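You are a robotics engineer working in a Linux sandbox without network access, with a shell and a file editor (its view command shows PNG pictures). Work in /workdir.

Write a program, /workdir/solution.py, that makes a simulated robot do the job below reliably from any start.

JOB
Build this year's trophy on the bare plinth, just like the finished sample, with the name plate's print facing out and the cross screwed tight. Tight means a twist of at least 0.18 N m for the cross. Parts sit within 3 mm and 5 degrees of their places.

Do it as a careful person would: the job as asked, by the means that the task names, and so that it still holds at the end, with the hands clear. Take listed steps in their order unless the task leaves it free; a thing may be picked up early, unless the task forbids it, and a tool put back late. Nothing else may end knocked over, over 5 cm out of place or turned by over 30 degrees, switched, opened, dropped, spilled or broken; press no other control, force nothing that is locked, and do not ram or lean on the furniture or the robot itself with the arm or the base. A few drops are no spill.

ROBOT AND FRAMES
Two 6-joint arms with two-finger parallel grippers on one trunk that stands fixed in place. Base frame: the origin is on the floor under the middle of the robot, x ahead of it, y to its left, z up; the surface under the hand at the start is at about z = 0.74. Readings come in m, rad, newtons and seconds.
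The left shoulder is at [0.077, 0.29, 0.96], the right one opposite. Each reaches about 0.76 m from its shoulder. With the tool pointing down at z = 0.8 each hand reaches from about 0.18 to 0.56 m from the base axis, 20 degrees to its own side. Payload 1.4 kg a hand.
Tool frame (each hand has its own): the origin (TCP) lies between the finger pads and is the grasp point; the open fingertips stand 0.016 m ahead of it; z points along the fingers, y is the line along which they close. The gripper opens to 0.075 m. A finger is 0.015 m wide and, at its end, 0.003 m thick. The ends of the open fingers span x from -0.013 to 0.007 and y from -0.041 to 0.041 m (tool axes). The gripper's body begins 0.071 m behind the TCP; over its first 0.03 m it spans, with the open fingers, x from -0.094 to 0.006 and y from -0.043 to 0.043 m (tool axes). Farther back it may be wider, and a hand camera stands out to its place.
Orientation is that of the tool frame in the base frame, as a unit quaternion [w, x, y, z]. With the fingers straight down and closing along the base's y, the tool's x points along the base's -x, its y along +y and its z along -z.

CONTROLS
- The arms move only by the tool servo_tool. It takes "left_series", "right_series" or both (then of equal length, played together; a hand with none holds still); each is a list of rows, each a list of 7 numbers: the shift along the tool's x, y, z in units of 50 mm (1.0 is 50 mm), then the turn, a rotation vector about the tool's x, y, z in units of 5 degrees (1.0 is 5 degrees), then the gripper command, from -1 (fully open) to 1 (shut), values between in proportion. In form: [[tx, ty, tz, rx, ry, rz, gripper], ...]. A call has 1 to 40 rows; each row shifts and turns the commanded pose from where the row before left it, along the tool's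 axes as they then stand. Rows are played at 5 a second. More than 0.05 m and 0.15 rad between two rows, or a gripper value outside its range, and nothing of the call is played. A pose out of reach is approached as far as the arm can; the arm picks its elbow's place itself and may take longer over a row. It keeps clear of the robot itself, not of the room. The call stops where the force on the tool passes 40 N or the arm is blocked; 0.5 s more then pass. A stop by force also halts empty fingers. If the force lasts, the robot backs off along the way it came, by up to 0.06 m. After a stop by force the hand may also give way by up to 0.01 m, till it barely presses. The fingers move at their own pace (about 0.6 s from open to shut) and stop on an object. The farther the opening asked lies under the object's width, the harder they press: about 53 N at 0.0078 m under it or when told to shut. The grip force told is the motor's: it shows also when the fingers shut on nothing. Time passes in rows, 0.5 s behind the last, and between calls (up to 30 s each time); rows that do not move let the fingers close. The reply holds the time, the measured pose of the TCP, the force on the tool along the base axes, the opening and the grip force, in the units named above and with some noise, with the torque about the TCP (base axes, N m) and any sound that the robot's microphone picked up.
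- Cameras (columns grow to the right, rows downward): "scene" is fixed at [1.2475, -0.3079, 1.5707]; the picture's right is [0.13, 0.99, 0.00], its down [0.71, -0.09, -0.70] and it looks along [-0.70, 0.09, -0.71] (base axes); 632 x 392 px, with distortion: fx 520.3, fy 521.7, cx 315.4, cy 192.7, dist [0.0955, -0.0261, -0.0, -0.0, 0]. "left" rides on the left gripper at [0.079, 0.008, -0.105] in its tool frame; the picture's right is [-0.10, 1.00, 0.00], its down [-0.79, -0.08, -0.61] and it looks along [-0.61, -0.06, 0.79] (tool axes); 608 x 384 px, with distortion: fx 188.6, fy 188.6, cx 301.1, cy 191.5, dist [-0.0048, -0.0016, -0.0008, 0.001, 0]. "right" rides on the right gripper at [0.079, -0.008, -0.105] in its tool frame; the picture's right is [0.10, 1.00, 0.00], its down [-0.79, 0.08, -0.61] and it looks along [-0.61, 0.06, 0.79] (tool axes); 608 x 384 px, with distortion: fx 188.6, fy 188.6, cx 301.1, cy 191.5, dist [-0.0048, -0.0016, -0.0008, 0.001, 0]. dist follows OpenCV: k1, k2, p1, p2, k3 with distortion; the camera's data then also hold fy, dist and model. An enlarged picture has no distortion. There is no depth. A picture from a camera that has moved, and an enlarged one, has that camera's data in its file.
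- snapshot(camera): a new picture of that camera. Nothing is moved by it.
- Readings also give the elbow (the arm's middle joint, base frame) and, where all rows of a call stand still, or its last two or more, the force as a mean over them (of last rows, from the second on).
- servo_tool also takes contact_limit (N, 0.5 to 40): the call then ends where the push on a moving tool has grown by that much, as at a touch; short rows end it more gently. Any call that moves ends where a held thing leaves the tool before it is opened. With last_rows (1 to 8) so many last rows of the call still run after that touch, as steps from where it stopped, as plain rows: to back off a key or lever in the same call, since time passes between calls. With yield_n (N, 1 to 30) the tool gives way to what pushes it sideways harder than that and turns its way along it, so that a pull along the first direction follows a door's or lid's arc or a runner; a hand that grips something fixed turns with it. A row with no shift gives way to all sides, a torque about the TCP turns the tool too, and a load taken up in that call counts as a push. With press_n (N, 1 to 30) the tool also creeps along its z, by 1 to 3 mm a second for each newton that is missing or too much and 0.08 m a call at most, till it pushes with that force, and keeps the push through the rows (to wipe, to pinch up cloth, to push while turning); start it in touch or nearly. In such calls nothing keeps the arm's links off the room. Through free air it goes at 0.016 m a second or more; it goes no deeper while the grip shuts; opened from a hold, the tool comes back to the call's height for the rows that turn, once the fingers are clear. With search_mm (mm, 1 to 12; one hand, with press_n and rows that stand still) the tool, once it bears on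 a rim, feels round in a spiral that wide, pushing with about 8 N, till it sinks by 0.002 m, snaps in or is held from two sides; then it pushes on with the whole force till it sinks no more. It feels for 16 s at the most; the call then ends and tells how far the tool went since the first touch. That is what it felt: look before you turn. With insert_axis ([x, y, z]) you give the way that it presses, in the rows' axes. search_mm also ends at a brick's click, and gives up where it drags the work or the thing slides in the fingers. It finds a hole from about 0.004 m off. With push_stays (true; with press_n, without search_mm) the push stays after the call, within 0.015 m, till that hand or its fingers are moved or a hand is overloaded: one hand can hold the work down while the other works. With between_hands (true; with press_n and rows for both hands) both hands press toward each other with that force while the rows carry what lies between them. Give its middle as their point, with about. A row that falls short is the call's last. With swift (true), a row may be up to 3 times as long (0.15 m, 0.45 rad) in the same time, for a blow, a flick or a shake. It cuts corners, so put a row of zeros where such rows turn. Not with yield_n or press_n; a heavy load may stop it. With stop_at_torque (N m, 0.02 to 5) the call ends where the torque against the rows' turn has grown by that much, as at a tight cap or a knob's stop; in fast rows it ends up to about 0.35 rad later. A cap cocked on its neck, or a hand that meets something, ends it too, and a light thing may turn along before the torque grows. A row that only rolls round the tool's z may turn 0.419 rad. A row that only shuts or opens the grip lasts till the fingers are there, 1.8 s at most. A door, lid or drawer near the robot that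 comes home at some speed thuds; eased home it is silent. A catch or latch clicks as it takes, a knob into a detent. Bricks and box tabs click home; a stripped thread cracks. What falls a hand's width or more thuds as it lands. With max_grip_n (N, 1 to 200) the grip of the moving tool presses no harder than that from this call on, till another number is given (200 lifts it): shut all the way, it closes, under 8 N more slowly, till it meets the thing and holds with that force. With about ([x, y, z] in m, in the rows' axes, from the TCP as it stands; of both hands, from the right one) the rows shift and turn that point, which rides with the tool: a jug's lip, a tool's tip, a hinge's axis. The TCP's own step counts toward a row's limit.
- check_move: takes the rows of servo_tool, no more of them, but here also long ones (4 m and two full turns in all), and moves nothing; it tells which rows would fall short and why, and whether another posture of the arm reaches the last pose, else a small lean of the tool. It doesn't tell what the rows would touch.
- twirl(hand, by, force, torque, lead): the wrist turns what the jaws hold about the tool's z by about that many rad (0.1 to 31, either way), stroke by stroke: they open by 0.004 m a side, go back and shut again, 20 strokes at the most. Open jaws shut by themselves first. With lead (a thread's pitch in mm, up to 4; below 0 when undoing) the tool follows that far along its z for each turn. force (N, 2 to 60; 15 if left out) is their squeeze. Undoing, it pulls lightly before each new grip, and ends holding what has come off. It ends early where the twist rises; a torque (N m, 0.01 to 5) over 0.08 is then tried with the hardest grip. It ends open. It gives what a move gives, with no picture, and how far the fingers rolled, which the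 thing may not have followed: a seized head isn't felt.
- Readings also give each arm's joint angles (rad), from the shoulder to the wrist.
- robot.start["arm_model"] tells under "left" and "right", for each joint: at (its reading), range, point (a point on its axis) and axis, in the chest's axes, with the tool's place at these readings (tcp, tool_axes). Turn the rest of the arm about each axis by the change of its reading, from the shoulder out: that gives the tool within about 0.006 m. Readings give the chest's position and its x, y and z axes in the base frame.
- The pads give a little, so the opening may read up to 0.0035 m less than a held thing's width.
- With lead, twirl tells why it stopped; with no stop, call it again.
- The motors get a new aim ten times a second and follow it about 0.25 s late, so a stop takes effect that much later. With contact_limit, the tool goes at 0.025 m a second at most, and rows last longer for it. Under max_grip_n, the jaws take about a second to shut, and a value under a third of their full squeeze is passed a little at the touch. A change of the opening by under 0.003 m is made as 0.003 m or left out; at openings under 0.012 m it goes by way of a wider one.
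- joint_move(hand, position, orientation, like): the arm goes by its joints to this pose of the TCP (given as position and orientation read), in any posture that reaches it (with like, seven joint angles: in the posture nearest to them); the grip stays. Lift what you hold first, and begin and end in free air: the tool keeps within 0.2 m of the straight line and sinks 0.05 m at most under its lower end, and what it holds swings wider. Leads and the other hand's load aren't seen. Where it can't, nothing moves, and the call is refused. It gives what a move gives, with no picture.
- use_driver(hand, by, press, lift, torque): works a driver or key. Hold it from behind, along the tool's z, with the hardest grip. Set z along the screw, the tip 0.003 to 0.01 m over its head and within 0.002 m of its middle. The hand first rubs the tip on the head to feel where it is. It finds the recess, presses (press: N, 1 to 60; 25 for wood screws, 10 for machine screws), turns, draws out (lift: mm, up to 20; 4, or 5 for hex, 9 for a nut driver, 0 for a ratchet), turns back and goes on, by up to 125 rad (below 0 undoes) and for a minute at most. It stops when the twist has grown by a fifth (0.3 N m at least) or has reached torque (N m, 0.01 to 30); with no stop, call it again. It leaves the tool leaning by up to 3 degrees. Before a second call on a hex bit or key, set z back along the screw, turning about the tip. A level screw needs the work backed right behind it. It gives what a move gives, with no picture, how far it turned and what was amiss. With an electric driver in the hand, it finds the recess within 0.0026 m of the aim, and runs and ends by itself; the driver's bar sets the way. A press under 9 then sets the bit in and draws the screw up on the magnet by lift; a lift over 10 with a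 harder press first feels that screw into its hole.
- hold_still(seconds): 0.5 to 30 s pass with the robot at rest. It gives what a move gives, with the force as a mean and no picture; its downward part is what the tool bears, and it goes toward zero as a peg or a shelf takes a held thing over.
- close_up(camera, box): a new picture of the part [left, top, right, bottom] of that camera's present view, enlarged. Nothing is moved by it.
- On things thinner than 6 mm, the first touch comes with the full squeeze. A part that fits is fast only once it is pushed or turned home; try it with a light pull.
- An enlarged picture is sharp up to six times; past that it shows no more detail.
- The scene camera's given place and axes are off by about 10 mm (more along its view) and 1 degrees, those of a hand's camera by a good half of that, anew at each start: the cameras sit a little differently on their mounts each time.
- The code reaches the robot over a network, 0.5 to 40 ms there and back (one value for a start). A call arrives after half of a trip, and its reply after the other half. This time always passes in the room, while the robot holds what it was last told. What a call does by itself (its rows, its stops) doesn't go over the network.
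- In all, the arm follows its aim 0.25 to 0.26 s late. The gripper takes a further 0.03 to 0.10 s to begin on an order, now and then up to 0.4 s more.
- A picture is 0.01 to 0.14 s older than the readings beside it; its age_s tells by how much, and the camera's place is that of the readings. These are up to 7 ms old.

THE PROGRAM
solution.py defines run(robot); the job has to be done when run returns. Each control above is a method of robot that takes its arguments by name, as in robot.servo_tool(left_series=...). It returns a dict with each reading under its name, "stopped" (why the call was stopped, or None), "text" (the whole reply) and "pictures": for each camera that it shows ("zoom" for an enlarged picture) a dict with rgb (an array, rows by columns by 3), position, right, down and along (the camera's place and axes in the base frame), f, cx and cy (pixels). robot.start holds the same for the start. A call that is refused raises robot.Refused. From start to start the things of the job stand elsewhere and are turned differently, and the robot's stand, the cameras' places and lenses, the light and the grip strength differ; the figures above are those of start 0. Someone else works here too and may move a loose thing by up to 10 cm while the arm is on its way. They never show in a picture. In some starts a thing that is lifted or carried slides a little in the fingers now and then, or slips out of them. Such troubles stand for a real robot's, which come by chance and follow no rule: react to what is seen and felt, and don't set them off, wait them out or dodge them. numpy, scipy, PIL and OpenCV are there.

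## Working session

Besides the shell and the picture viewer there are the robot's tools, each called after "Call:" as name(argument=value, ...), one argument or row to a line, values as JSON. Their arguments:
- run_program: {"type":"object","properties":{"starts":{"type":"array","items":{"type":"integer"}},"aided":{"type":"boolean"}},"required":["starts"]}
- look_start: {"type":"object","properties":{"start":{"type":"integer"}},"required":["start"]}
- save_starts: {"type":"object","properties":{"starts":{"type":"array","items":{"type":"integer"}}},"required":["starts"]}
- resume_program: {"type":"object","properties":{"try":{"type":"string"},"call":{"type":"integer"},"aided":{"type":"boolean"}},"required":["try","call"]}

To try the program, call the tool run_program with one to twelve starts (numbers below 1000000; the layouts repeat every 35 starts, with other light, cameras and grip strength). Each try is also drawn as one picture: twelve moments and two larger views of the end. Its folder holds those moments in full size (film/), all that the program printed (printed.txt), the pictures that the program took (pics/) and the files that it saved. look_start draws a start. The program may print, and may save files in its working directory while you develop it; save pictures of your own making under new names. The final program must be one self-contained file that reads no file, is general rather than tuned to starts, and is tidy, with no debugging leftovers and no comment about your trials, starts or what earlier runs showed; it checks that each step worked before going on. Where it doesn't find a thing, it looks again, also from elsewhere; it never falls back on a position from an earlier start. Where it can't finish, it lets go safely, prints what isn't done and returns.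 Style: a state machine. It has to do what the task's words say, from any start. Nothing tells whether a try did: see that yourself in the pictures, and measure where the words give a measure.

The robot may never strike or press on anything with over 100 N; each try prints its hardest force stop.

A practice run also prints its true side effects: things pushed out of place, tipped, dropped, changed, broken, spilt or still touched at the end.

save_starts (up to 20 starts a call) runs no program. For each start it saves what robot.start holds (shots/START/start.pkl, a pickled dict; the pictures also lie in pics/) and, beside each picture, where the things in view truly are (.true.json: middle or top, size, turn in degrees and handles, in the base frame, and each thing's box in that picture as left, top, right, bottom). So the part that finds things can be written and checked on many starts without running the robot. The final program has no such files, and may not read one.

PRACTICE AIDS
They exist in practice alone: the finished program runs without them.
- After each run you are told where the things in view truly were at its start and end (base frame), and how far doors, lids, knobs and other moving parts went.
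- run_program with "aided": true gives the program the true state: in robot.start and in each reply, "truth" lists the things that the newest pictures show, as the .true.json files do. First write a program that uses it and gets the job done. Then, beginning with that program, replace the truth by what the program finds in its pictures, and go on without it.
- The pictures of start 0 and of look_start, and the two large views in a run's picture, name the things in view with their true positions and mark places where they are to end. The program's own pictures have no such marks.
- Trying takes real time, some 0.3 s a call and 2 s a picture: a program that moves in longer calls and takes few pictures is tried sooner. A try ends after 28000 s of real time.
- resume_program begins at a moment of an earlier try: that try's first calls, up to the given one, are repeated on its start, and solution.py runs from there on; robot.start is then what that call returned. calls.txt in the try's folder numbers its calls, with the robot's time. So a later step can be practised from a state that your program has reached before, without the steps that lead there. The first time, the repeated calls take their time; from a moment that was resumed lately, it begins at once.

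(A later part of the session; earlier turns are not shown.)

```bash
cd /workdir && grep -n "class Job" solution.py; sed -n "$(grep -n '^class Job' solution.py | cut -d: -f1),+520p" solution.py
```

```text
5:The class Job, at the end, is the state machine.
2047:class Job:
class Job:
    """The state machine. Each state is a method that returns the next state or raises Trouble."""

    def __init__(self, robot):
        self.robot = robot
        self.arms = [Arm(robot, side) for side in ("left", "right")]
        self.arms[0].other, self.arms[1].other = self.arms[::-1]
        self.bench = Bench()
        self.lookout = Lookout(self.arms, self.bench)
        self.state = State.CALIBRATE
        self.name = None            # the thing that is being worked on
        self.arm = self.arms[0]     # the arm that works on it
        self.hold = None            # its pose in that hand, while it is held
        self.width = 0.0            # the opening with which it was taken
        self.engaged = False        # it is on the rod or in the slot, though still held
        self.unsure = False         # it has left the hand and has not been seen since
        self.seen_plinth = None     # the plinth's pose as that arm reckons places
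        self.watched_plinth = None  # its pose in the other arm's camera, while that watches the plate
        self.fumbles = 0            # picks since the fingers last closed on something
        self.squeeze = 0.0          # how far the cross has been turned since it is snug
        self.tight = False
        self.faults = []            # the things that the last inspection did not find in place
        self.picks, self.misses, self.troubles = Counter(), Counter(), Counter()

    def run(self):
        while self.state is not State.DONE:
            try:
                self.state = getattr(self, self.state.name.lower())()
            except (Trouble, self.robot.Refused) as trouble:
                print("Trouble in %s: %s" % (self.state.name, trouble))
                self.troubles[self.name] += 1
                self.state = State.RECOVER if self.troubles[self.name] < PATIENCE + 3 else State.FINISH

    @property
    def held(self):
        """The pose of the thing in the hand."""
        return self.arm.tool @ self.hold

    @property
    def by_faces(self):
        """Is the name plate pinched by its faces? The pads then keep it square, and their camera sees it edge-on."""
        return self.name == "name plate" and self.width < 0.006

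    @property
    def hopeless(self):
        return max(self.troubles[self.name], self.picks[self.name]) >= PATIENCE

    # -------- finding

    def calibrate(self):
        self.lookout.calibrate()
        return State.SURVEY

    def survey(self):
        self.lookout.survey(list(SHAPES))
        return State.CHOOSE

    def choose(self):
        bench = self.bench
        name = next((name for name in SHAPES if name not in bench.built), None)
        if self.hopeless and (name is None or name == self.name):
            return State.FINISH
        if name is None:
            return State.INSPECT if self.tight else State.TIGHTEN
        self.name = name
        if name not in bench.loose:
            self.lookout.survey([name], bench.last_seen.get(name, bench.plinth)[:3, 3])
        if name not in bench.loose:
            self.unsure = name in bench.fallen
            raise Trouble("the %s was not found" % name)
        return State.READ_PLATE if name == "name plate" and name in bench.fallen else State.PICK

    def read_plate(self):
        self.lookout.read_print(self.name)
        return State.PICK

    # -------- taking and leaving

    def pick(self):
        """Comes down on the thing, measures it twice on the way, closes the fingers and lifts it."""
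        bench, name = self.bench, self.name
        self.picks[name] += 1
        self.fumbles += 1
        grasps = [grasp for frame in lookalikes(name, bench.loose[name]) for grasp in plan_grasps(self.arms, bench, name, frame)]
        on_its_head = name == "name plate" and bench.loose[name][2, 2] < -0.9
        stuck = self.fumbles in (5, 8) if grasps else self.fumbles > 1
        if on_its_head and self.fumbles % 2 or stuck and bench.shapes[name] is SHAPES[name]:
            return State.SWEEP
        if not grasps:
            del bench.loose[name]
            raise Trouble("no hand can get at the %s" % name)
        whim = max(self.troubles[name], self.picks[name] - 3)       # what has failed is tried in other ways
        _, arm, frame, hold, opening = min(grasps, key=lambda grasp: grasp.cost + whim * self.lookout.random.random())
        self.arm, tool = arm, frame @ inverse(hold)
        bench.enter(name, frame)
        self.lookout.rest(arm.other, bench.obstacles())
        arm.set_opening(opening)
        arm.go(arm.posture(shifted(tool, APPROACH * UP)), bench.obstacles())
        self.lookout.scan(arm)
        if bench.loose.get(name) is not frame or arm.clearance(arm.posture(tool), bench.beside(name, frame)[0], alone=True)[0] < 0.002:
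            return State.CHOOSE
        if not self.sight_loose(0.012, 0.06) and arm.sees(arm.joints, apply(frame, SHAPES[name].corners), bench.things([name])).all():
            del bench.loose[name]
            self.lookout.scan(arm)
            raise Trouble("the %s is not where it was" % name)
        tool = bench.loose[name] @ inverse(hold)
        if not workable(arm, [tool], (0, APPROACH), 0.0)[0]:
            return State.CHOOSE
        points = apply(bench.loose[name], SHAPES[name].points)
        snug = name in bench.fallen and opening - np.ptp(points @ tool[:3, 1]) < 0.012
        hover = max(0.004, snug * (points[:, 2].max() + 0.003 - apply(tool, FINGER_CORNERS)[:, 2].min()))
        arm.glide([shifted(tool, lift * UP) for lift in (max(0.034, hover), hover)])
        self.sight_loose(0.003, 0.03)
        if hover > 0.004:
            tool = bench.loose[name] @ inverse(hold)
            arm.settle(shifted(tool, hover * UP), gauge_of((0.0008, 0.0008, 0.002)), PAD_POINT)
            arm.glide([tool], 0.004)
        arm.settle(bench.loose[name] @ inverse(hold), gauge_of((0.0012, 0.0012, 0.0008)), PAD_POINT)
        if np.ptp(SHAPES[name].points @ frame[2, :3]) < 0.006:
            arm.sink(arm.tool[:3, 3], 2 * SKIM)
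        self.take()
        return State.ROUTE

    def sweep(self):
        """Pushes a thing with the tips of the shut fingers: out of a corner, or over if it is the plate on its head."""
        bench, name = self.bench, self.name
        frame = bench.loose.pop(name)
        arm, tool, shift = plan_sweep(self.arms, bench, name, frame)
        bench.enter(name, frame)
        self.arm = arm
        self.lookout.rest(arm.other, bench.obstacles())
        arm.set_opening(0, max_grip_n=CARRYING_GRIP)
        arm.go(arm.posture(shifted(tool, APPROACH * UP)), bench.obstacles())
        self.sight_loose(0.012, 0.06)
        tool = shifted(tool, (bench.loose.pop(name) - frame)[:3, 3])
        bench.fallen.add(name)
        bench.last_seen[name] = shifted(frame, shift)
        arm.glide([shifted(tool, 0.02 * UP)])
        arm.settle(shifted(tool, 0.02 * UP), gauge_of((0.002, 0.002, 0.002), 0.05), PAD_POINT)
        arm.glide([shifted(tool, each) for each in (-SKIM * UP, shift - SKIM * UP, shift + APPROACH * UP)], 0.006)
        arm.set_opening(WIDEST)
        self.lookout.scan(arm)
        return State.CHOOSE

    def sight_loose(self, shift, swing):
        """Measures anew where the thing lies, before the hand takes it. False if it is not seen."""
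        bench, name = self.bench, self.name
        frame = bench.loose[name]
        seen = self.lookout.measure(self.arm, name, frame, shift, looseness(name, frame, swing))
        if seen is not None:
            bench.enter(name, levelled(name, seen))
            if np.linalg.norm(turn_vector(seen[:3, :3].T @ frame[:3, :3])) > 0.2:
                raise Trouble("the %s lies otherwise than it seemed" % name)
        return seen is not None

    def take(self):
        """Closes the fingers on the thing and lifts it until its camera sees all of it."""
        arm, bench, name = self.arm, self.bench, self.name
        arm.set_opening(0, max_grip_n=CARRYING_GRIP)
        frame = bench.loose.pop(name)
        hold, self.width = inverse(arm.tool) @ frame, arm.opening
        across = apply(hold, SHAPES[name].points)[:, 1]
        if not 0.001 < arm.opening < np.ptp(across) + 0.003:
            raise Trouble("the fingers did not close on the %s" % name)
        self.fumbles = 0
        self.hold, arm.weight = shifted(hold, (0, -(across.min() + across.max()) / 2, 0)), SHAPES[name].weight
        if name == "name plate" and name not in bench.fallen:
            bench.fallen.add(name)
            bench.enter("holder", frame)
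        for lift in (APPROACH, 0.03, 0.03):
            arm.glide([shifted(arm.tool, lift * UP)])
            if arm.sees(arm.joints, apply(self.held, SHAPES[name].corners), opening=0.2, alone=True).all():
                break

    def check_hold(self):
        """Measures how the thing sits in the fingers."""
        arm, shape, hold, tilts = self.arm, SHAPES[self.name], self.hold, np.full(3, 13.0)
        if arm.opening < 0.5 * self.width:
            raise Trouble("the %s has left the hand" % self.name)
        if self.by_faces:
            hold, tilts = pivoted(hold, np.cross(hold[:3, 0], [0, np.sign(hold[1, 0]), 0])), tilts * (1, 0.08, 0.3)
        for shift, swing in ((0.003, 0), (0.008, 0), (0.008, 0.2), (0.008, -0.2), (0.008, 0.45), (0.008, -0.45)):
            seen = self.lookout.measure(arm, self.name, arm.tool @ pivoted(hold, (0, swing, 0)), shift, tilts * shift, 1.1)
            if seen is not None:
                self.hold = inverse(arm.tool) @ seen
                arm.load = np.c_[apply(self.hold, shape.middle)[None], np.linalg.norm(shape.points - shape.middle, axis=1).max()]
                return
        raise Trouble("the %s is not seen in the hand" % self.name)

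    def route(self):
        """Decides what is to be done with the thing in the hand."""
        self.check_hold()
        if not deliverable(self.arm, self.bench, self.name, self.hold[None], self.width, 0.4)[0]:
            return State.SET_DOWN
        return {"name plate": State.INSERT_PLATE, "cross": State.START_CROSS}.get(self.name, State.THREAD)

    def release(self):
        self.bench.last_seen[self.name] = self.held
        self.unsure = np.linalg.norm((self.held - self.bench.plinth @ goal_on_plinth(self.name))[:2, 3]) < 0.02
        self.hold, self.engaged = None, False
        self.arm.load, self.arm.weight = None, 0.0
        self.arm.set_opening(self.width + 0.016)

    def set_down(self):
        """Leaves the thing on free table, where it can be taken better."""
        arm, bench, name = self.arm, self.bench, self.name
        frame = plan_relay(arm, bench, name, self.hold)
        tool = frame @ inverse(self.hold)
        self.lookout.rest(arm.other, bench.obstacles())
        arm.go(arm.posture(shifted(tool, APPROACH * UP)), bench.obstacles())
        with suppress(Trouble):
            self.check_hold()
        if np.trace(self.held[:3, :3].T @ frame[:3, :3]) < 2.5:
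            raise Trouble("the %s sits otherwise in the hand than it seemed" % name)
        tool = frame @ inverse(self.hold)
        arm.glide([shifted(tool, 0.008 * UP)], free=True)
        arm.settle(shifted(tool, 0.006 * UP), gauge_of((0.005, 0.005, 0.003), 0.1), PAD_POINT)
        arm.sink(frame[:3, 3], 0.01)
        self.release()
        if not usual(name, frame):
            bench.fallen.add(name)
        arm.glide([shifted(arm.tool, APPROACH * UP)])
        self.lookout.scan(arm)
        return State.CHOOSE

    def enter(self, sight, tolerances, yaw, depth):
        """Aligns the held thing over its way in and lowers it by the shoulder alone.

        sight tells the thing's pose at the way in and its height above that. Returns what it tells afterwards.
        After repeated misses the aim goes round the measured place, which may be a little off.
        """
        arm, misses = self.arm, self.misses[self.name]
        aside = np.interp(misses, (1, 2, 10), (0, 0.0005, 0.0008)) * level(2.4 * (misses - 2))
        for allowance in np.linspace(1.4, 2.6, 9):
            goal, height = sight()
            entry = arm.posture(shifted(goal, aside) @ inverse(self.hold))
            gauge = gauge_of((*tolerances, 0.002), yaw, arm.linkage.jacobian(entry, goal[:3, 3])[:3, 1])
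            hover = arm.linkage.forward(entry + HOVER * arm.shoulder_lift(entry, goal[:3, 3]))
            miss = gauge @ np.r_[(hover @ self.hold - self.held)[:3, 3], turn_vector(hover[:3, :3] @ arm.tool[:3, :3].T)]
            if np.linalg.norm(miss[:2]) < allowance and np.abs(miss[2:]).max() < allowance + 0.4:
                arm.sink(goal[:3, 3], height + depth)
                return sight()
            arm.settle(hover, gauge, self.hold[:3, 3])
        raise Trouble("the %s did not come to rest over its place" % self.name)

    # -------- the name plate

    def watch_plate(self, plate):
        """How the held plate is shifted and turned in its own plane from a pose on the plinth, as the other arm sees it."""
        watcher = self.arm.other
        guess = watcher.camera @ self.watched_plinth @ plate
        seen = self.lookout.measure(watcher, "name plate", guess, 0.003, (0.08, 0.02, 0.01))
        eye = apply(inverse(guess), watcher.camera[:3, 3])
        if seen is None or abs(unit(eye)[0]) < 0.2:
            return np.eye(4)
        change = inverse(guess) @ seen
        if np.trace(change[:3, :3]) < 2:
            self.hold = self.hold @ change
            raise Trouble("the name plate is held the wrong way round")
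        ray = apply(change, PLATE.middle) - eye
        return shifted(swung(PLATE, turn(twist(change)[3:] * (1, 0, 0))), eye - ray * eye[0] / ray[0] - PLATE.middle)

    def sight_slot(self, shift=0.003):
        """The plate's pose at the slot's mouth, as the carrying arm reckons places, and how far its higher end is above that.

        Close to the brass rim the plate's edges are unclear, so its hold is renewed only higher up.
        """
        arm, into, plinth = self.arm, inverse(self.arm.camera), self.seen_plinth
        view = arm.look(np.vstack([apply(plinth, PLINTH_POINTS), apply(self.held, PLATE.corners)]), 1.1)
        plate, height = into @ self.held, apply(inverse(plinth), self.held[:3, 3])[2]
        if not self.by_faces:
            foot = [apply(plate, block((-2, 2), (-36, 36), (-1, max(1, -height / MM))))] if height < 0.005 else []
            fit = fit_thing(view, PLATE, plate, 0.002, 0.02, arm.finger_covers() + foot)
            if fit.support < 0.5:
                raise Trouble("the name plate was not found in the picture")
            plate, self.hold = fit.frame, self.hold if foot else arm.mount @ fit.frame
        slot = fit_plinth(view, into @ plinth, shift, 0.015, arm.finger_covers() + [apply(plate, PLATE.points)], self.bench.built)
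        self.bench.plinth_lost = slot.support < 0.6
        if self.bench.plinth_lost:
            raise Trouble("the slot was not found in the picture")
        self.seen_plinth = arm.camera @ slot.frame
        if self.watched_plinth is not None and not 0 < height < 0.009:
            plate = plate @ self.watch_plate(inverse(slot.frame) @ plate)
            self.hold = self.hold if height <= 0 else arm.mount @ plate
        ends = apply(inverse(slot.frame) @ plate, block((0,), (-35, 35), (0,)))
        return self.seen_plinth @ pose(None, (SLOT_X, 0, 0)), ends[:, 2].max()

    def insert_plate(self):
        """Stands the plate in its slot. Where it lands on the rim instead, it is lifted and aligned anew."""
        arm, bench = self.arm, self.bench
        arm.load, self.seen_plinth, self.watched_plinth = None, bench.plinth, None
        postures = arm.posture(np.array([bench.plinth @ pose(None, (SLOT_X, 0, lift)) @ inverse(self.hold) for lift in (0.04, -0.01)]))
        self.lookout.rest(arm.other, bench.obstacles())
        if self.by_faces:
            with suppress(Trouble):
                self.watched_plinth = self.lookout.watch(arm.other, bearing(bench.plinth[:3, 1]), [arm.joints, *postures])
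        arm.go(postures[0], bench.obstacles())
        for _ in range(4):
            self.check_hold()
            mouth, height = self.sight_slot(0.008)
            arm.glide([shifted(mouth @ inverse(self.hold), 0.012 * UP)], free=True)
            mouth, height = self.enter(self.sight_slot, (0.0005, 0.0006), 0.007, 0.003)
            for beyond in (0.003, 0.006, 0.009):
                arm.glide([shifted(mouth @ inverse(self.hold), -(SLOT_DEPTH + beyond) * UP)], 0.002)
                mouth, height = self.sight_slot()
                if not -SLOT_DEPTH / 2 <= height < -0.002:
                    break
            if height < -SLOT_DEPTH / 2:
                break
            self.misses[self.name] += 1
            arm.glide([shifted(arm.tool, 0.04 * UP)], free=True)
        else:
            raise Trouble("the name plate did not go into its slot")
        self.release()
        arm.glide([shifted(arm.tool, APPROACH * UP)])
        return State.VERIFY

    # -------- the rod

    def sight_rod(self, seen_plinth):
        """Where the rod's tip is, as the carrying arm reckons places, and how far the held part's foot is above it.

        Each camera tells how far the part is from the rod across its line of sight; the two look from different sides.
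        """
        arm, watcher, shape, bench = self.arm, self.arm.other, SHAPES[self.name], self.bench
        lowest = STACK_HEIGHTS.get(self.name, STACK_HEIGHTS["neck"])
        region = np.vstack([apply(self.held, shape.corners), apply(bench.plinth, max(lowest, 0.12) * UP)])
        planes = []
        for looker in (arm, watcher):
            view, into = looker.look(region, 1.3), inverse(looker.camera)
            hand, covers = into @ arm.tool, looker.finger_covers()
            if looker is watcher:
                hand = fit_hand(view, hand, arm.opening, shape, self.hold, covers).frame
                covers += [apply(hand, piece) for piece in fingers(arm.opening)]
            fit = max((fit_thing(view, shape, hand @ self.hold, shift, 0.03, covers) for shift in (0.002, 0.005)),
                      key=lambda fit: fit.support)
            covers += [apply(fit.frame, shape.points)]
            plinth, doubt = (seen_plinth, 0.003) if looker is watcher else (into @ bench.plinth, 0.008)
            rod = fit_rod(view, plinth, lowest, doubt, covers) if self.name in STACK else fit_tip(view, plinth, doubt, covers)
            normal = unit(np.cross(rod.frame[:3, 2], rod.frame[:3, 3]))
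            if fit.support < 0.5 or rod.support < 0.35:
                raise Trouble("the %s or the rod was not found in the %s picture" % (self.name, looker.side))
            planes.append(np.r_[looker.camera[:3, :3] @ normal, normal @ fit.frame[:3, 3], normal @ fit.frame[:3, 2]])
            if looker is arm:
                self.hold = arm.mount @ fit.frame
        planes = np.array(planes)
        offset, tilt = np.linalg.solve(planes[:, :2], planes[:, 3:]).T
        onto = inverse(seen_plinth if self.name in STACK else rod.frame)
        ray, eye = onto[:3, :3] @ fit.frame[:3, 3], onto[:3, 3]
        height = eye[2] + ray[2] * ((offset - eye[:2]) @ ray[:2]) / (ray[:2] @ ray[:2]) - ROD_LENGTH
        return pose(turn([tilt[1], -tilt[0], 0]) @ self.held[:3, :3], self.held[:3, 3] - np.r_[offset, height]), height

    def headings_at_tip(self, asides):
        """Those of the headings, counted from straight out, with which the arm can hold its part over the rod's tip."""
        tip = self.bench.plinth @ pose(None, ROD_LENGTH * UP)
        headings = outward_of(self.arm, tip) + np.asarray(asides)
        fine = workable(self.arm, [carrying(tip, self.hold, heading) for heading in headings], (0.04, 0, -0.01))
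        return headings[fine] if fine.any() else np.array([outward_of(self.arm, tip)])

    def put_on_tip(self, headings, depth, least):
        """Brings the held part over the rod and, watched by the other arm, down on it by at least so much."""
        arm, bench = self.arm, self.bench
        tip, heading = bench.plinth @ pose(None, ROD_LENGTH * UP), headings[self.troubles[self.name] % min(3, len(headings))]
        self.lookout.rest(arm.other, bench.obstacles())
        arm.go(arm.posture(shifted(carrying(tip, self.hold, heading), 0.04 * UP)), bench.obstacles())
        self.check_hold()
        tool = carrying(tip, self.hold, heading)
        postures = arm.posture(np.array([shifted(tool, lift * UP) for lift in (0.02, 0.06, -0.04, -0.1)]))
        seen_plinth = self.lookout.watch(arm.other, heading, postures[arm.linkage.slack(postures) > 0])
        arm.glide([shifted(tool, 0.016 * UP)], free=True)
        for _ in range(4):
            tip, height = self.enter(lambda: self.sight_rod(seen_plinth), (0.0005, 0.0005), 0.02, depth)
            if -least <= height < 0.0005 - least / 2:       # it rests on the tip's chamfer
                arm.sink(tip[:3, 3], depth)
                tip, height = self.sight_rod(seen_plinth)
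            if height < -least:
                self.engaged = True
                return tip, height
            self.misses[self.name] += 1
            arm.glide([shifted(tip @ inverse(self.hold), HOVER * UP)], 0.004)
        raise Trouble("the %s did not go on the rod" % self.name)

    def back_off(self):
        """Takes the open hand off the trophy: backwards, or upwards where the arm has no room for that."""
        tool = self.arm.tool
        ends = [shifted(tool, lift * UP - back * level(heading_of(tool))) for lift, back in ((0.015, 0.04), (0.03, 0.015))]
        self.arm.glide([ends[np.argmax(workable(self.arm, ends, (0,), 0.0))]])

    def thread(self):
        arm, bench, name = self.arm, self.bench, self.name
        tip, height = self.put_on_tip(self.headings_at_tip((0, 0.2, -0.2)), 0.008, 0.003)
        arm.load = None
        arm.lower(shifted(tip, height * UP) @ inverse(self.hold), ROD_LENGTH + height - STACK_HEIGHTS[name], bench.obstacles(STACK))
        self.release()
        self.back_off()
        return State.VERIFY

    def in_place(self, arm, plinth, name):
        """Does this arm see the thing in its place? The cross may stand high until it is tight.

        The plate counts only from the front. If it is seen leaning or askew, it is noted as loose.
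        """
        bench, is_plate = self.bench, name == "name plate"
        if is_plate and unit(inverse(plinth @ goal_on_plinth(name))[:3, 3])[0] > -0.2:
            return False
        yaw = bearing(bench.last_seen[name][:3, 0]) - bearing(bench.plinth[:3, 0]) if name == "cross" else 0.0
        goal = arm.camera @ plinth @ goal_on_plinth(name) @ pose(turn(yaw * UP))
        seen = self.lookout.measure(arm, name, goal, 0.005 if name == "cross" else 0.003, (0.02, 0.02, 0.1))
        if seen is None:
            return False
        miss, rise = twist(inverse(goal) @ seen), 0.009 if name == "cross" and not self.tight else 0.0025
        turned = np.linalg.norm(miss[3:] * (2 if is_plate else (1, 1, 0)))
        fine = np.linalg.norm(miss[:2]) < 0.005 and -0.003 < miss[2] < rise and turned < 0.12
        bench.loose.pop(name, None)
        if is_plate and not fine:
            bench.enter(name, seen)
        return fine

    def verify(self):
        """Looks whether the thing that has left the hand is in its place; if not, looks again from the front."""
        bench, name, lookout = self.bench, self.name, self.lookout
        arm = self.arm if name == "name plate" else self.arm.other
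        bench.built = [other for other in bench.built if other != name] + [name]
        fine = False
        if arm.sees(arm.joints, apply(bench.plinth, PLINTH_POINTS)).mean() > 0.6:
            with suppress(Trouble):
                fine = self.in_place(arm, lookout.measure_plinth(arm), name)
        if not (fine or any(self.in_place(each, lookout.face_trophy(each), name) for each in (arm, arm.other))):
            bench.built.remove(name)
            self.unsure = False
            raise Trouble("the %s is not in its place" % name)
        self.unsure = False
        return State.CHOOSE

    # -------- the cross

    def screwing(self, cross, hold, start, end):
        """The postures that turn the held cross between two headings and follow its thread."""
        return self.arm.posture(np.array([carrying(shifted(cross, THREAD_PITCH * (heading - start) / (2 * np.pi) * UP), hold, heading)
                                          for heading in np.linspace(start, end, 2 + int(abs(end - start) / (4 * DEG)))[1:]]))

    def start_cross(self):
        """Sets the cross on the rod's thread and gives it a first turn."""
        arm, bench = self.arm, self.bench
        headings = self.headings_at_tip(np.arange(30, -41, -10) * DEG)
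        tip, height = self.put_on_tip(headings, 0.006, 0.0003)
        self.lookout.rest(arm.other, bench.obstacles())
        arm.move(self.screwing(shifted(tip, (height - 0.0015) * UP), self.hold, heading_of(arm.tool), headings[-1]), 0.006)
        self.release()
        self.back_off()
        return State.VERIFY

    def hold_down(self, arm, sweep):
        bench = self.bench
        tool = plan_hold_down(arm, bench, sweep)
        arm.set_opening(0.0, max_grip_n=CARRYING_GRIP)
        arm.go(arm.posture(shifted(tool, APPROACH * UP)), bench.obstacles())
        tool = shifted(tool, (arm.camera @ self.lookout.measure_plinth(arm) - bench.plinth)[:3, 3])
        arm.glide([shifted(tool, 0.003 * UP)])
        arm.glide([shifted(tool, -0.002 * UP)], 0.004)
        arm.press(FINGER_CORNERS[0], -HOLDING_DOWN * UP)

    def find_cross(self, cross, shift):
        seen = self.lookout.measure(self.arm, "cross", cross, shift, (0.01, 0.01, 0.1))
        if seen is None:
            self.unsure = True
            raise Trouble("the cross is not seen on the rod")
        return followed(cross, seen, CROSS.middle)

    def stroke(self, cross, first, last, lean):
        """Grips the cross by its square top and turns it until the hand has the last heading or the cross is tight.

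        Once it is snug the steps are small. At its seat the twist jumps, or the square top forces the fingers apart.
        """
        arm = self.arm
        arm.settle(turning_grip(cross, first, lean), gauge_of((0.001, 0.001, 0.0009)), PAD_POINT)
        arm.set_opening(0, max_grip_n=HARDEST_GRIP)
        width, hold, first = arm.opening, inverse(arm.tool) @ cross, heading_of(arm.tool)
        if not 0.007 < width < 0.012:
            raise Trouble("the fingers did not close on the top of the cross")
        end = first
        while end > last and not self.tight:
            start, end = end, max(last, end - (3 if self.squeeze else 20) * DEG)
            arm.follow(self.screwing(shifted(cross, THREAD_PITCH * (start - first) / (2 * np.pi) * UP), hold, start, end), 0.006)
            self.bench.last_seen["cross"] = followed(cross, arm.tool @ hold, CROSS.middle)
            if arm.twist > SNUG:
                self.squeeze += start - end
                self.tight = arm.twist > SEATED or arm.opening > width + 0.001 or self.squeeze > 150 * DEG
        arm.play([arm.easy_aim])
        arm.set_opening(POST_OPENING)

    def tighten(self):
        """Turns the cross a quarter turn at a time, while the other hand holds the plinth down."""
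        bench = self.bench
        cross = standing(*apply(bench.plinth, (ROD_LENGTH - 0.004) * UP), bearing(bench.last_seen["cross"][:3, 0]))
        arm, lean, headings = plan_strokes(self.arms, bench, cross)
        self.arm, self.squeeze = arm, 0.0
        self.lookout.rest(arm.other, bench.obstacles())
        arm.set_opening(POST_OPENING)
        arm.go(arm.posture(turning_grip(cross, headings.mean(), lean, 0.03)), bench.obstacles())
        cross = self.find_cross(cross, 0.008)
        self.hold_down(arm.other, arm.posture(np.array([turning_grip(cross, heading, lean) for heading in headings[::5]])))
        arm.glide([turning_grip(cross, headings.mean(), lean, 0.004)])
        for _ in range(34):
            first = headings[-1] - (headings[-1] - bearing(cross[:3, 0])) % (90 * DEG)
            arm.move(arm.posture(np.array([turning_grip(cross, heading, lean, 0.004)
                                           for heading in np.linspace(heading_of(arm.tool), first, 20)])), 0.02, free=True)
            cross = self.find_cross(cross, 0.003)
            self.stroke(cross, first + wrap(4 * (bearing(cross[:3, 0]) - first)) / 4, headings[0], lean)
            cross = bench.last_seen["cross"]
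            if self.tight:
                break
        else:
            raise Trouble("the cross turns without getting tight")
        for each in (arm, arm.other):
            each.glide([shifted(each.tool, APPROACH * UP)])
        return State.INSPECT

    # -------- ending

    def inspect(self):
```

```bash
cd /workdir && sed -n "$(grep -n '    def inspect' solution.py | cut -d: -f1),\$p" solution.py; grep -n "CROSS" dev/b_shapes.py; cat dev/x_dev.py | head -120; cat dev/ed.py
```

```text
    def inspect(self):
        """Looks at the plate, the top of the stack and the cross, and from a second side at whatever seems amiss."""
        self.faults = ["name plate", "crown", "cross"]
        for arm in self.arms:
            if self.faults:
                plinth = self.lookout.face_trophy(arm)
                self.faults = [name for name in self.faults if not self.in_place(arm, plinth, name)]
        if "name plate" in self.faults:
            self.name = "name plate"
            self.bench.built.remove(self.name)
            raise Trouble("the name plate is not in its slot")
        if "cross" in self.faults:
            self.tight = False
            raise Trouble("the cross is not down on the crown")
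        return State.FINISH

    def recover(self):
        """Frees both hands and decides where to take the work up again."""
        arm, bench = self.arm, self.bench
        arm.play([arm.easy_aim] * 3)
        if self.hold is not None and (self.engaged or arm.opening < 0.5 * self.width):
            self.release()
        if self.hold is None:
            arm.set_opening(max(arm.opening + 0.01, 0.04))
        for each in (arm, arm.other):
            if workable(each, [each.tool], (0.03,), 0.0)[0]:
                each.glide([shifted(each.tool, 0.03 * UP)], free=True)
        if bench.plinth is None:
            return State.CALIBRATE
        if bench.plinth_lost:
            self.lookout.find_plinth_again()
        if self.hold is None:
            if self.name in STACK or self.name == "cross":
                bench.fallen.add(self.name)
            return State.VERIFY if self.unsure and not self.hopeless else State.CHOOSE
        return State.SET_DOWN if self.hopeless or self.troubles[self.name] % 4 == 3 else State.ROUTE

    def finish(self):
        """Lets go of anything that is still held, as low as it can, takes the hands away and tells what is not done."""
        if self.hold is not None:
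            with suppress(Trouble, self.robot.Refused):
                height = apply(self.held, SHAPES[self.name].points)[:, 2].min() - self.bench.table
                self.arm.lower(self.arm.tool, height, self.bench.things())
            with suppress(self.robot.Refused):
                self.release()
        for arm in self.arms:
            with suppress(Trouble, self.robot.Refused):
                self.lookout.rest(arm, self.bench.obstacles())
        undone = ["the %s is not in its place" % name for name in SHAPES if name not in self.bench.built or name in self.faults]
        undone += [] if self.tight else ["the cross is not screwed tight"]
        print("Not done: " + "; ".join(undone) if undone else "The trophy is built and its cross is tight.")
        return State.DONE


def run(robot):
    Job(robot).run()
52:CROSS = Shape(lathe([(9, 0), (9, 10), (6.8, 11.5)]) + [bevelled((-4.85, 4.85), (-4.9, 4.9), (9, 39.85)),
57:SHAPES = {"name plate": PLATE, **STACK, "cross": CROSS}                         # in the order of the work
73:CROSS_SEAT = 162 * MM       # height of the screwed-on cross above the plinth
75:CROSS_TILT = 98 * DEG       # the cross lies on the rim of its foot and on its top
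81:    return pose(None, (0, 0, CROSS_SEAT if name == "cross" else STACK_HEIGHTS[name]))
101:    tilts = (CROSS_TILT, -CROSS_TILT, 0) if name == "cross" else np.array((0, *STACK[name].tilts)) * DEG
135:        rotations = [turn(yaw * UP) @ turn([CROSS_TILT, 0, 0]) for yaw in np.arange(0, 360, 12) * DEG]
146:        angles = [(0, 0), (CROSS_TILT / DEG, 0), (0, 75), (0, 130)]

import pickle,os,time,traceback
np.set_printoptions(precision=2,suppress=True,linewidth=200)
DEV=dict(calls=0,shots=[],t0=time.time())
def LOG(*a):
    if 'solution' in globals().get('__file__','solution'): print(*a,file=open('log.txt','a'))
    else: print(*a)
class Counted:
    def __init__(s,r): s.r=r;s.start=r.start;s.Refused=r.Refused
    def __getattr__(s,n):
        def f(**k):
            if n=='servo_tool' and DEV.get('slip') is not None:
                key=DEV['slip'][0]+'_series';R=k.get(key,())
                if len(R)>=8:
                    i=int(DEV['slip'][1]*(len(R)-4))
                    for r in R[i:i+3]: r[6]=max(-1,1-2*(DEV['slip'][2]+.008)/WIDEST)
                    LOG('   DROP at row %d of %d'%(i,len(R)));DEV['slip']=None
            DEV['calls']+=1;x=getattr(s.r,n)(**k)
            if x.get('stopped') or 'sound' in x['text'].lower(): print('   !',DEV['calls'],x.get('stopped'),[l for l in x['text'].split('\n') if 'sound' in l.lower()])
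            for t in x.get('truth',()): DEV.setdefault('T',{})[t['name']]=t
            return x
        return f
    def __reduce__(s): return (int,())
def note(*a,shot=None,**k):
    if shot:
        A,p=shot;DEV['shots'].append(dict(pic={k:v for k,v in p.items() if k!='rgb'},jpg=cv2.imencode('.png',p['rgb'])[1],side=A.side,links=A.links,camera=A.camera,mount=A.mount,w=A.opening,call=DEV['calls'],colour=A.table_colour,fits=[],notes=[]));return
    text=' '.join('%.2f'%x if isinstance(x,float) else str(x) for x in a)
    if k and DEV['shots']: DEV['shots'][-1]['fits']+=list(k.values());DEV['shots'][-1]['notes'].append(text)
    if a: LOG('%d[%d]'%(DEV['calls'],len(DEV['shots'])-1),text)
def checkpoint(J,label):
    for A in J.arms: A.reply={k:v for k,v in A.reply.items() if k!='pictures'}
    pickle.dump((J.__dict__ and flat(J),DEV['calls'],DEV.get('T')),open('ck_%04d_%s.pkl'%(DEV['calls'],label.replace(' ','_')),'wb'))
class Pk(pickle.Pickler):
    def persistent_id(s,o): return o.__name__ if isinstance(o,type) and globals().get(o.__name__) is o and o.__module__==__name__ else None
class Up(pickle.Unpickler):
    def persistent_load(s,n): return globals()[n]
def flat(J):
    import io;b=io.BytesIO();Pk(b).dump(J);return b.getvalue()
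def restore(path,robot):
    if '*' in path:
        import glob
        return restore(min(glob.glob(path),key=lambda p:sum(np.abs(np.array(A.reply[A.side+'_joint angles'])-robot.start[A.side+'_joint angles']).sum() for A in restore(p,None).arms)),robot)
    import io;b,DEV['calls'],DEV['T']=pickle.load(open(path,'rb'));J=Up(io.BytesIO(b)).load()
    for A in J.arms: A.robot=robot;A.__dict__.setdefault("weight",0.)
    return J
def run(robot):
    robot=Counted(robot);DEV['T']={t['name']:t for t in robot.start.get('truth',())}
    try: main(robot)
    except Exception: traceback.print_exc()
    pickle.dump(DEV['shots'],open('shots.pkl','wb'));pickle.dump(DEV.get('nudges'),open('nudges.pkl','wb'));print('real time %.0f'%(time.time()-DEV['t0']))
def weigh(A,name):
    if not WEIGH: return
    A.ease();q=A.joints;r=[]
    for s in (1,-1,1,-1,1,-1):
        A.follow([q+s*np.array([0,0,.012,.02,0,0])],.01);A.play([A.aim]*2);r.append(A.aim-A.motors-SAG)
    A.move([q]);g=-A.linkage.weight_torques(q,1.)/STIFFNESS
    print('   weigh',name,'model %.2f'%A.weight,'J3,J4:',(np.mean(r,0)/g)[2:4])
WEIGH=False
_restore=restore
def restore(path,robot):
    J=_restore(path,robot);d=J.bench.__dict__
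    d.setdefault('fallen',set());J.__dict__.setdefault('misses',Counter());J.__dict__.setdefault('fumbles',0);J.__dict__.setdefault('watched_plinth',None)
    if 'holder' in J.bench.loose or d.pop('holder_empty',0): d['fallen'].add('name plate')
    return J
def edit(p,*pairs):
    p='/workdir/dev/'+p+'.py';s=open(p).read()
    for a,b in pairs:
        assert s.count(a)==1,(p,a,s.count(a))
        s=s.replace(a,b)
    open(p,'w').write(s)
def between(p,a,b,new):
    p='/workdir/dev/'+p+'.py';s=open(p).read();i=s.index(a);j=s.index(b,i) if b else len(s);open(p,'w').write(s[:i]+new+s[j:])
```

```bash
cd /workdir && cat dev/d_body.py; ls runs/070*5190* | head -30; cat runs/070*5190*/printed.txt
```

```text
# ---------------------------------------------------------------- the arms' geometry

MOVING = [0, 1, 3, 4, 5, 6]                    # the third of the seven listed joints is rigid
STRAIGHT = np.array([0, 0, np.pi / 2, 0, np.pi / 2, 0])      # upper arm upright, forearm and tool ahead
WIDEST = 75 * MM
PAD_POINT = np.array([3.5, 0, 12.5]) * MM      # where the pads meet a thing, in the tool's frame
FINGER_CORNERS = block((7, -5), (0,), (16,))   # the first is the lowest point of a finger that leans ahead


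def spin(axis, angles):
    """Rotation matrices about one axis, for an array of angles."""
    skew = np.cross(np.eye(3), axis)
    return np.eye(3) + np.sin(angles)[..., None, None] * skew + (1 - np.cos(angles))[..., None, None] * (skew @ skew)


class Linkage:
    """Forward and inverse kinematics of one arm."""

    def __init__(self, model, chest):
        self.stand = np.eye(4)          # how the arm's mount lies off its place
        self.zero = np.array(model["at"])[MOVING]
        self.limits = np.array(model["range"])[MOVING]
        self.points = np.array(model["point"])[MOVING] + chest
        self.axes = np.array([unit(axis) for axis in np.array(model["axis"])[MOVING]])
        self.tool = pose(Rotation.from_matrix(np.array(model["tool_axes"]).T).as_matrix(), model["tcp"] + chest)
        self.tool, self.points, self.axes = self.chain(STRAIGHT)
        self.zero = STRAIGHT
        self.base = self.points[0]
        self.wrist = np.array([self.points[4, 0], self.points[5, 1], self.points[5, 2]])
        self.wrist_in_tool = apply(inverse(self.tool), self.wrist)

    def chain(self, joints):
        """Tool pose, joint points and joint axes for one posture or an array of them."""
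        joints = np.asarray(joints, float)
        rotation = np.broadcast_to(self.stand[:3, :3], joints.shape[:-1] + (3, 3))
        shift = np.broadcast_to(self.stand[:3, 3], joints.shape[:-1] + (3,))
        points, axes = [], []
        for index, (point, axis) in enumerate(zip(self.points, self.axes)):
            points.append(rotation @ point + shift)
            axes.append(rotation @ axis)
            rotation = rotation @ spin(axis, joints[..., index] - self.zero[index])
            shift = points[-1] - rotation @ point
        tool = np.zeros(joints.shape[:-1] + (4, 4))
        tool[..., :3, :] = rotation @ self.tool[:3]
        tool[..., :3, 3] += shift
        tool[..., 3, 3] = 1
        return tool, np.stack(points, -2), np.stack(axes, -2)

    def forward(self, joints):
        return self.chain(joints)[0]

    def jacobian(self, joints, point=None):
        """Shift of a point of the hand (the TCP by default) and turn of the hand, per turn of each joint."""
        tool, points, axes = self.chain(joints)
        return np.vstack([np.cross(axes, (tool[:3, 3] if point is None else point) - points).T, axes.T])

    def backward(self, tools):
        """The elbow-up posture for one tool pose or an array of them; NaN where the arm is too short."""
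        tools = inverse(self.stand) @ tools
        rotation = tools[..., :3, :3]
        wrist = rotation @ self.wrist_in_tool + tools[..., :3, 3] - self.base
        swing = np.arctan2(wrist[..., 1], wrist[..., 0])
        local = spin(UP, -swing) @ rotation
        yaw = np.arcsin(np.clip(local[..., 1, 2], -1, 1))
        pitch = np.arctan2(-local[..., 2, 2], local[..., 0, 2])
        roll = np.arctan2(-local[..., 1, 0], local[..., 1, 1])
        shoulder, upper, fore = (v[0] + 1j * v[2] for v in np.diff(self.points[:4], axis=0))
        target = (np.hypot(wrist[..., 0], wrist[..., 1]) + 1j * wrist[..., 2] - shoulder
                  - (self.wrist[0] - self.points[3, 0]) * np.exp(-1j * pitch))
        cosine = (np.abs(target) ** 2 + abs(upper) ** 2 - abs(fore) ** 2) / (2 * np.abs(target) * abs(upper))
        rise = np.angle(target) + np.arccos(np.where(np.abs(cosine) < 0.995, cosine, np.nan))
        first = np.angle(upper) - rise
        second = np.angle(fore) - np.angle(target - abs(upper) * np.exp(1j * rise))
        turns = np.stack([swing, first, second - first, pitch - second, yaw, -roll], -1)
        return STRAIGHT + turns * np.sign(self.axes[np.arange(6), [2, 1, 1, 1, 2, 0]])

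    def weight_torques(self, joints, load=None):
        """Roughly the torque about each joint of the arm's own weight, or else of a load between the pads."""
        tool, points, axes = self.chain(joints)
        lumps = ((10.3, points[..., 2, :], 2), (13.7, points[..., 3, :], 3), (5.4, tool[..., :3, 3], 4))
        if load is not None:
            lumps = ((load, tool[..., :3, :] @ np.r_[PAD_POINT, 1], 6),)
        return sum(np.sum(axes * np.cross(place[..., None, :] - points, -weight * UP), -1) * (np.arange(6) < borne_by)
                   for weight, place, borne_by in lumps)

    def slack(self, joints):
        """How far a posture keeps from the joints' ends (rad) and from full stretch (dm); negative if out of reach."""
        margins = np.minimum(joints - self.limits[:, 0], self.limits[:, 1] - joints) - [0, 0, 0, 0, 0.3, 0]
        upper, fore = np.diff(self.points[1:4], axis=0)
        bend = angle_between(upper, fore) + joints[..., 2] - STRAIGHT[2]
        stretch = 10 * (np.linalg.norm(upper) + np.linalg.norm(fore)) * (0.995 - np.cos(bend / 2))
        return np.nan_to_num(np.minimum(margins.min(-1), stretch), nan=-1.0)


def hand_spheres(opening):
    """Spheres (tool x, y, z and radius) that fill the fingers, the gripper's body and its camera."""
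    spheres = []
    for side in (-1, 1):
        for x, z in ((5, 14), (-4, 14), (4, 3), (-12, 3), (3, -12), (-22, -10), (0, -28), (-20, -28), (-36, -26),
                     (-3, -48), (-26, -48), (-52, -48), (-2, -64), (-30, -64), (-60, -64), (-86, -64)):
            radius = np.interp(z, (-64, 14), (11, 2))
            spheres.append((x, side * (opening / MM / 2 + np.interp(z, (-64, 14), (20, 2))), z, radius))
    spheres += [(x, y, -79, 16) for x in (-8, -32, -58, -82) for y in (-30, 0, 30)]
    spheres += [(-44, 0, z, 32) for z in (-115, -145, -175)] + [(-82, 0, -103, 16)]
    spheres += [(x, 0, -124, 9) for x in (0, 15, 30, 45, 60)] + [(88, y, -124, 17) for y in (-7, 7)]
    return np.array(spheres) * MM


def arm_spheres(linkage, joints, opening, load=None):
    """Centres (one set for each posture) and radii of spheres that fill the hand, its load and the arm."""
    tool, points, axes = linkage.chain(np.atleast_2d(joints))
    local = hand_spheres(opening) if load is None else np.vstack([hand_spheres(opening), load])
    centres = [local[:, :3] @ tool[:, :3, :3].swapaxes(1, 2) + tool[:, None, :3, 3]]
    outward = axes[:, 4] * np.sign(linkage.axes[4, 2])
    centres.append(np.stack([points[:, 4] + 0.022 * outward, points[:, 3] + 0.02 * outward], 1))
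    for start, end, shares in ((3, 2, (0.2, 0.4, 0.6, 0.8, 1.0)), (2, 1, (0.3, 0.55))):
        centres.append(np.stack([points[:, start] + s * (points[:, end] - points[:, start]) for s in shares], 1))
    return np.concatenate(centres, 1), np.r_[local[:, 3], 0.052, 0.056, np.full(7, 0.05)]


def prism(x, y, top, length=0.0, width=0.0, yaw=0.0, radius=0.0):
    """An upright obstacle: a box, a cylinder or a box with round corners."""
    return np.array([x, y, top, length / 2, width / 2, yaw, radius])


def distances(prisms, centres):
    """Distance of each centre to the nearest prism."""
    x, y, top, half_length, half_width, yaw, radius = np.asarray(prisms).T
    dx, dy = centres[..., 0, None] - x, centres[..., 1, None] - y
    along = np.abs(dx * np.cos(yaw) + dy * np.sin(yaw)) - half_length
    across = np.abs(dy * np.cos(yaw) - dx * np.sin(yaw)) - half_width
    side = np.hypot(np.maximum(along, 0), np.maximum(across, 0)) + np.minimum(np.maximum(along, across), 0) - radius
    above = centres[..., 2, None] - top
    return (np.hypot(np.maximum(side, 0), np.maximum(above, 0)) + np.minimum(np.maximum(side, above), 0)).min(-1)

calls.txt
film
film.png
pics
printed.txt
solution.py
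Trouble in SET_DOWN: the left arm was stopped (stopped in row 8 (left hand): the held thing left the tool; the commanded pose is now the measured one)
Trouble in PICK: no hand can get at the cross
Not done: the cross is not in its place; the cross is not screwed tight
```

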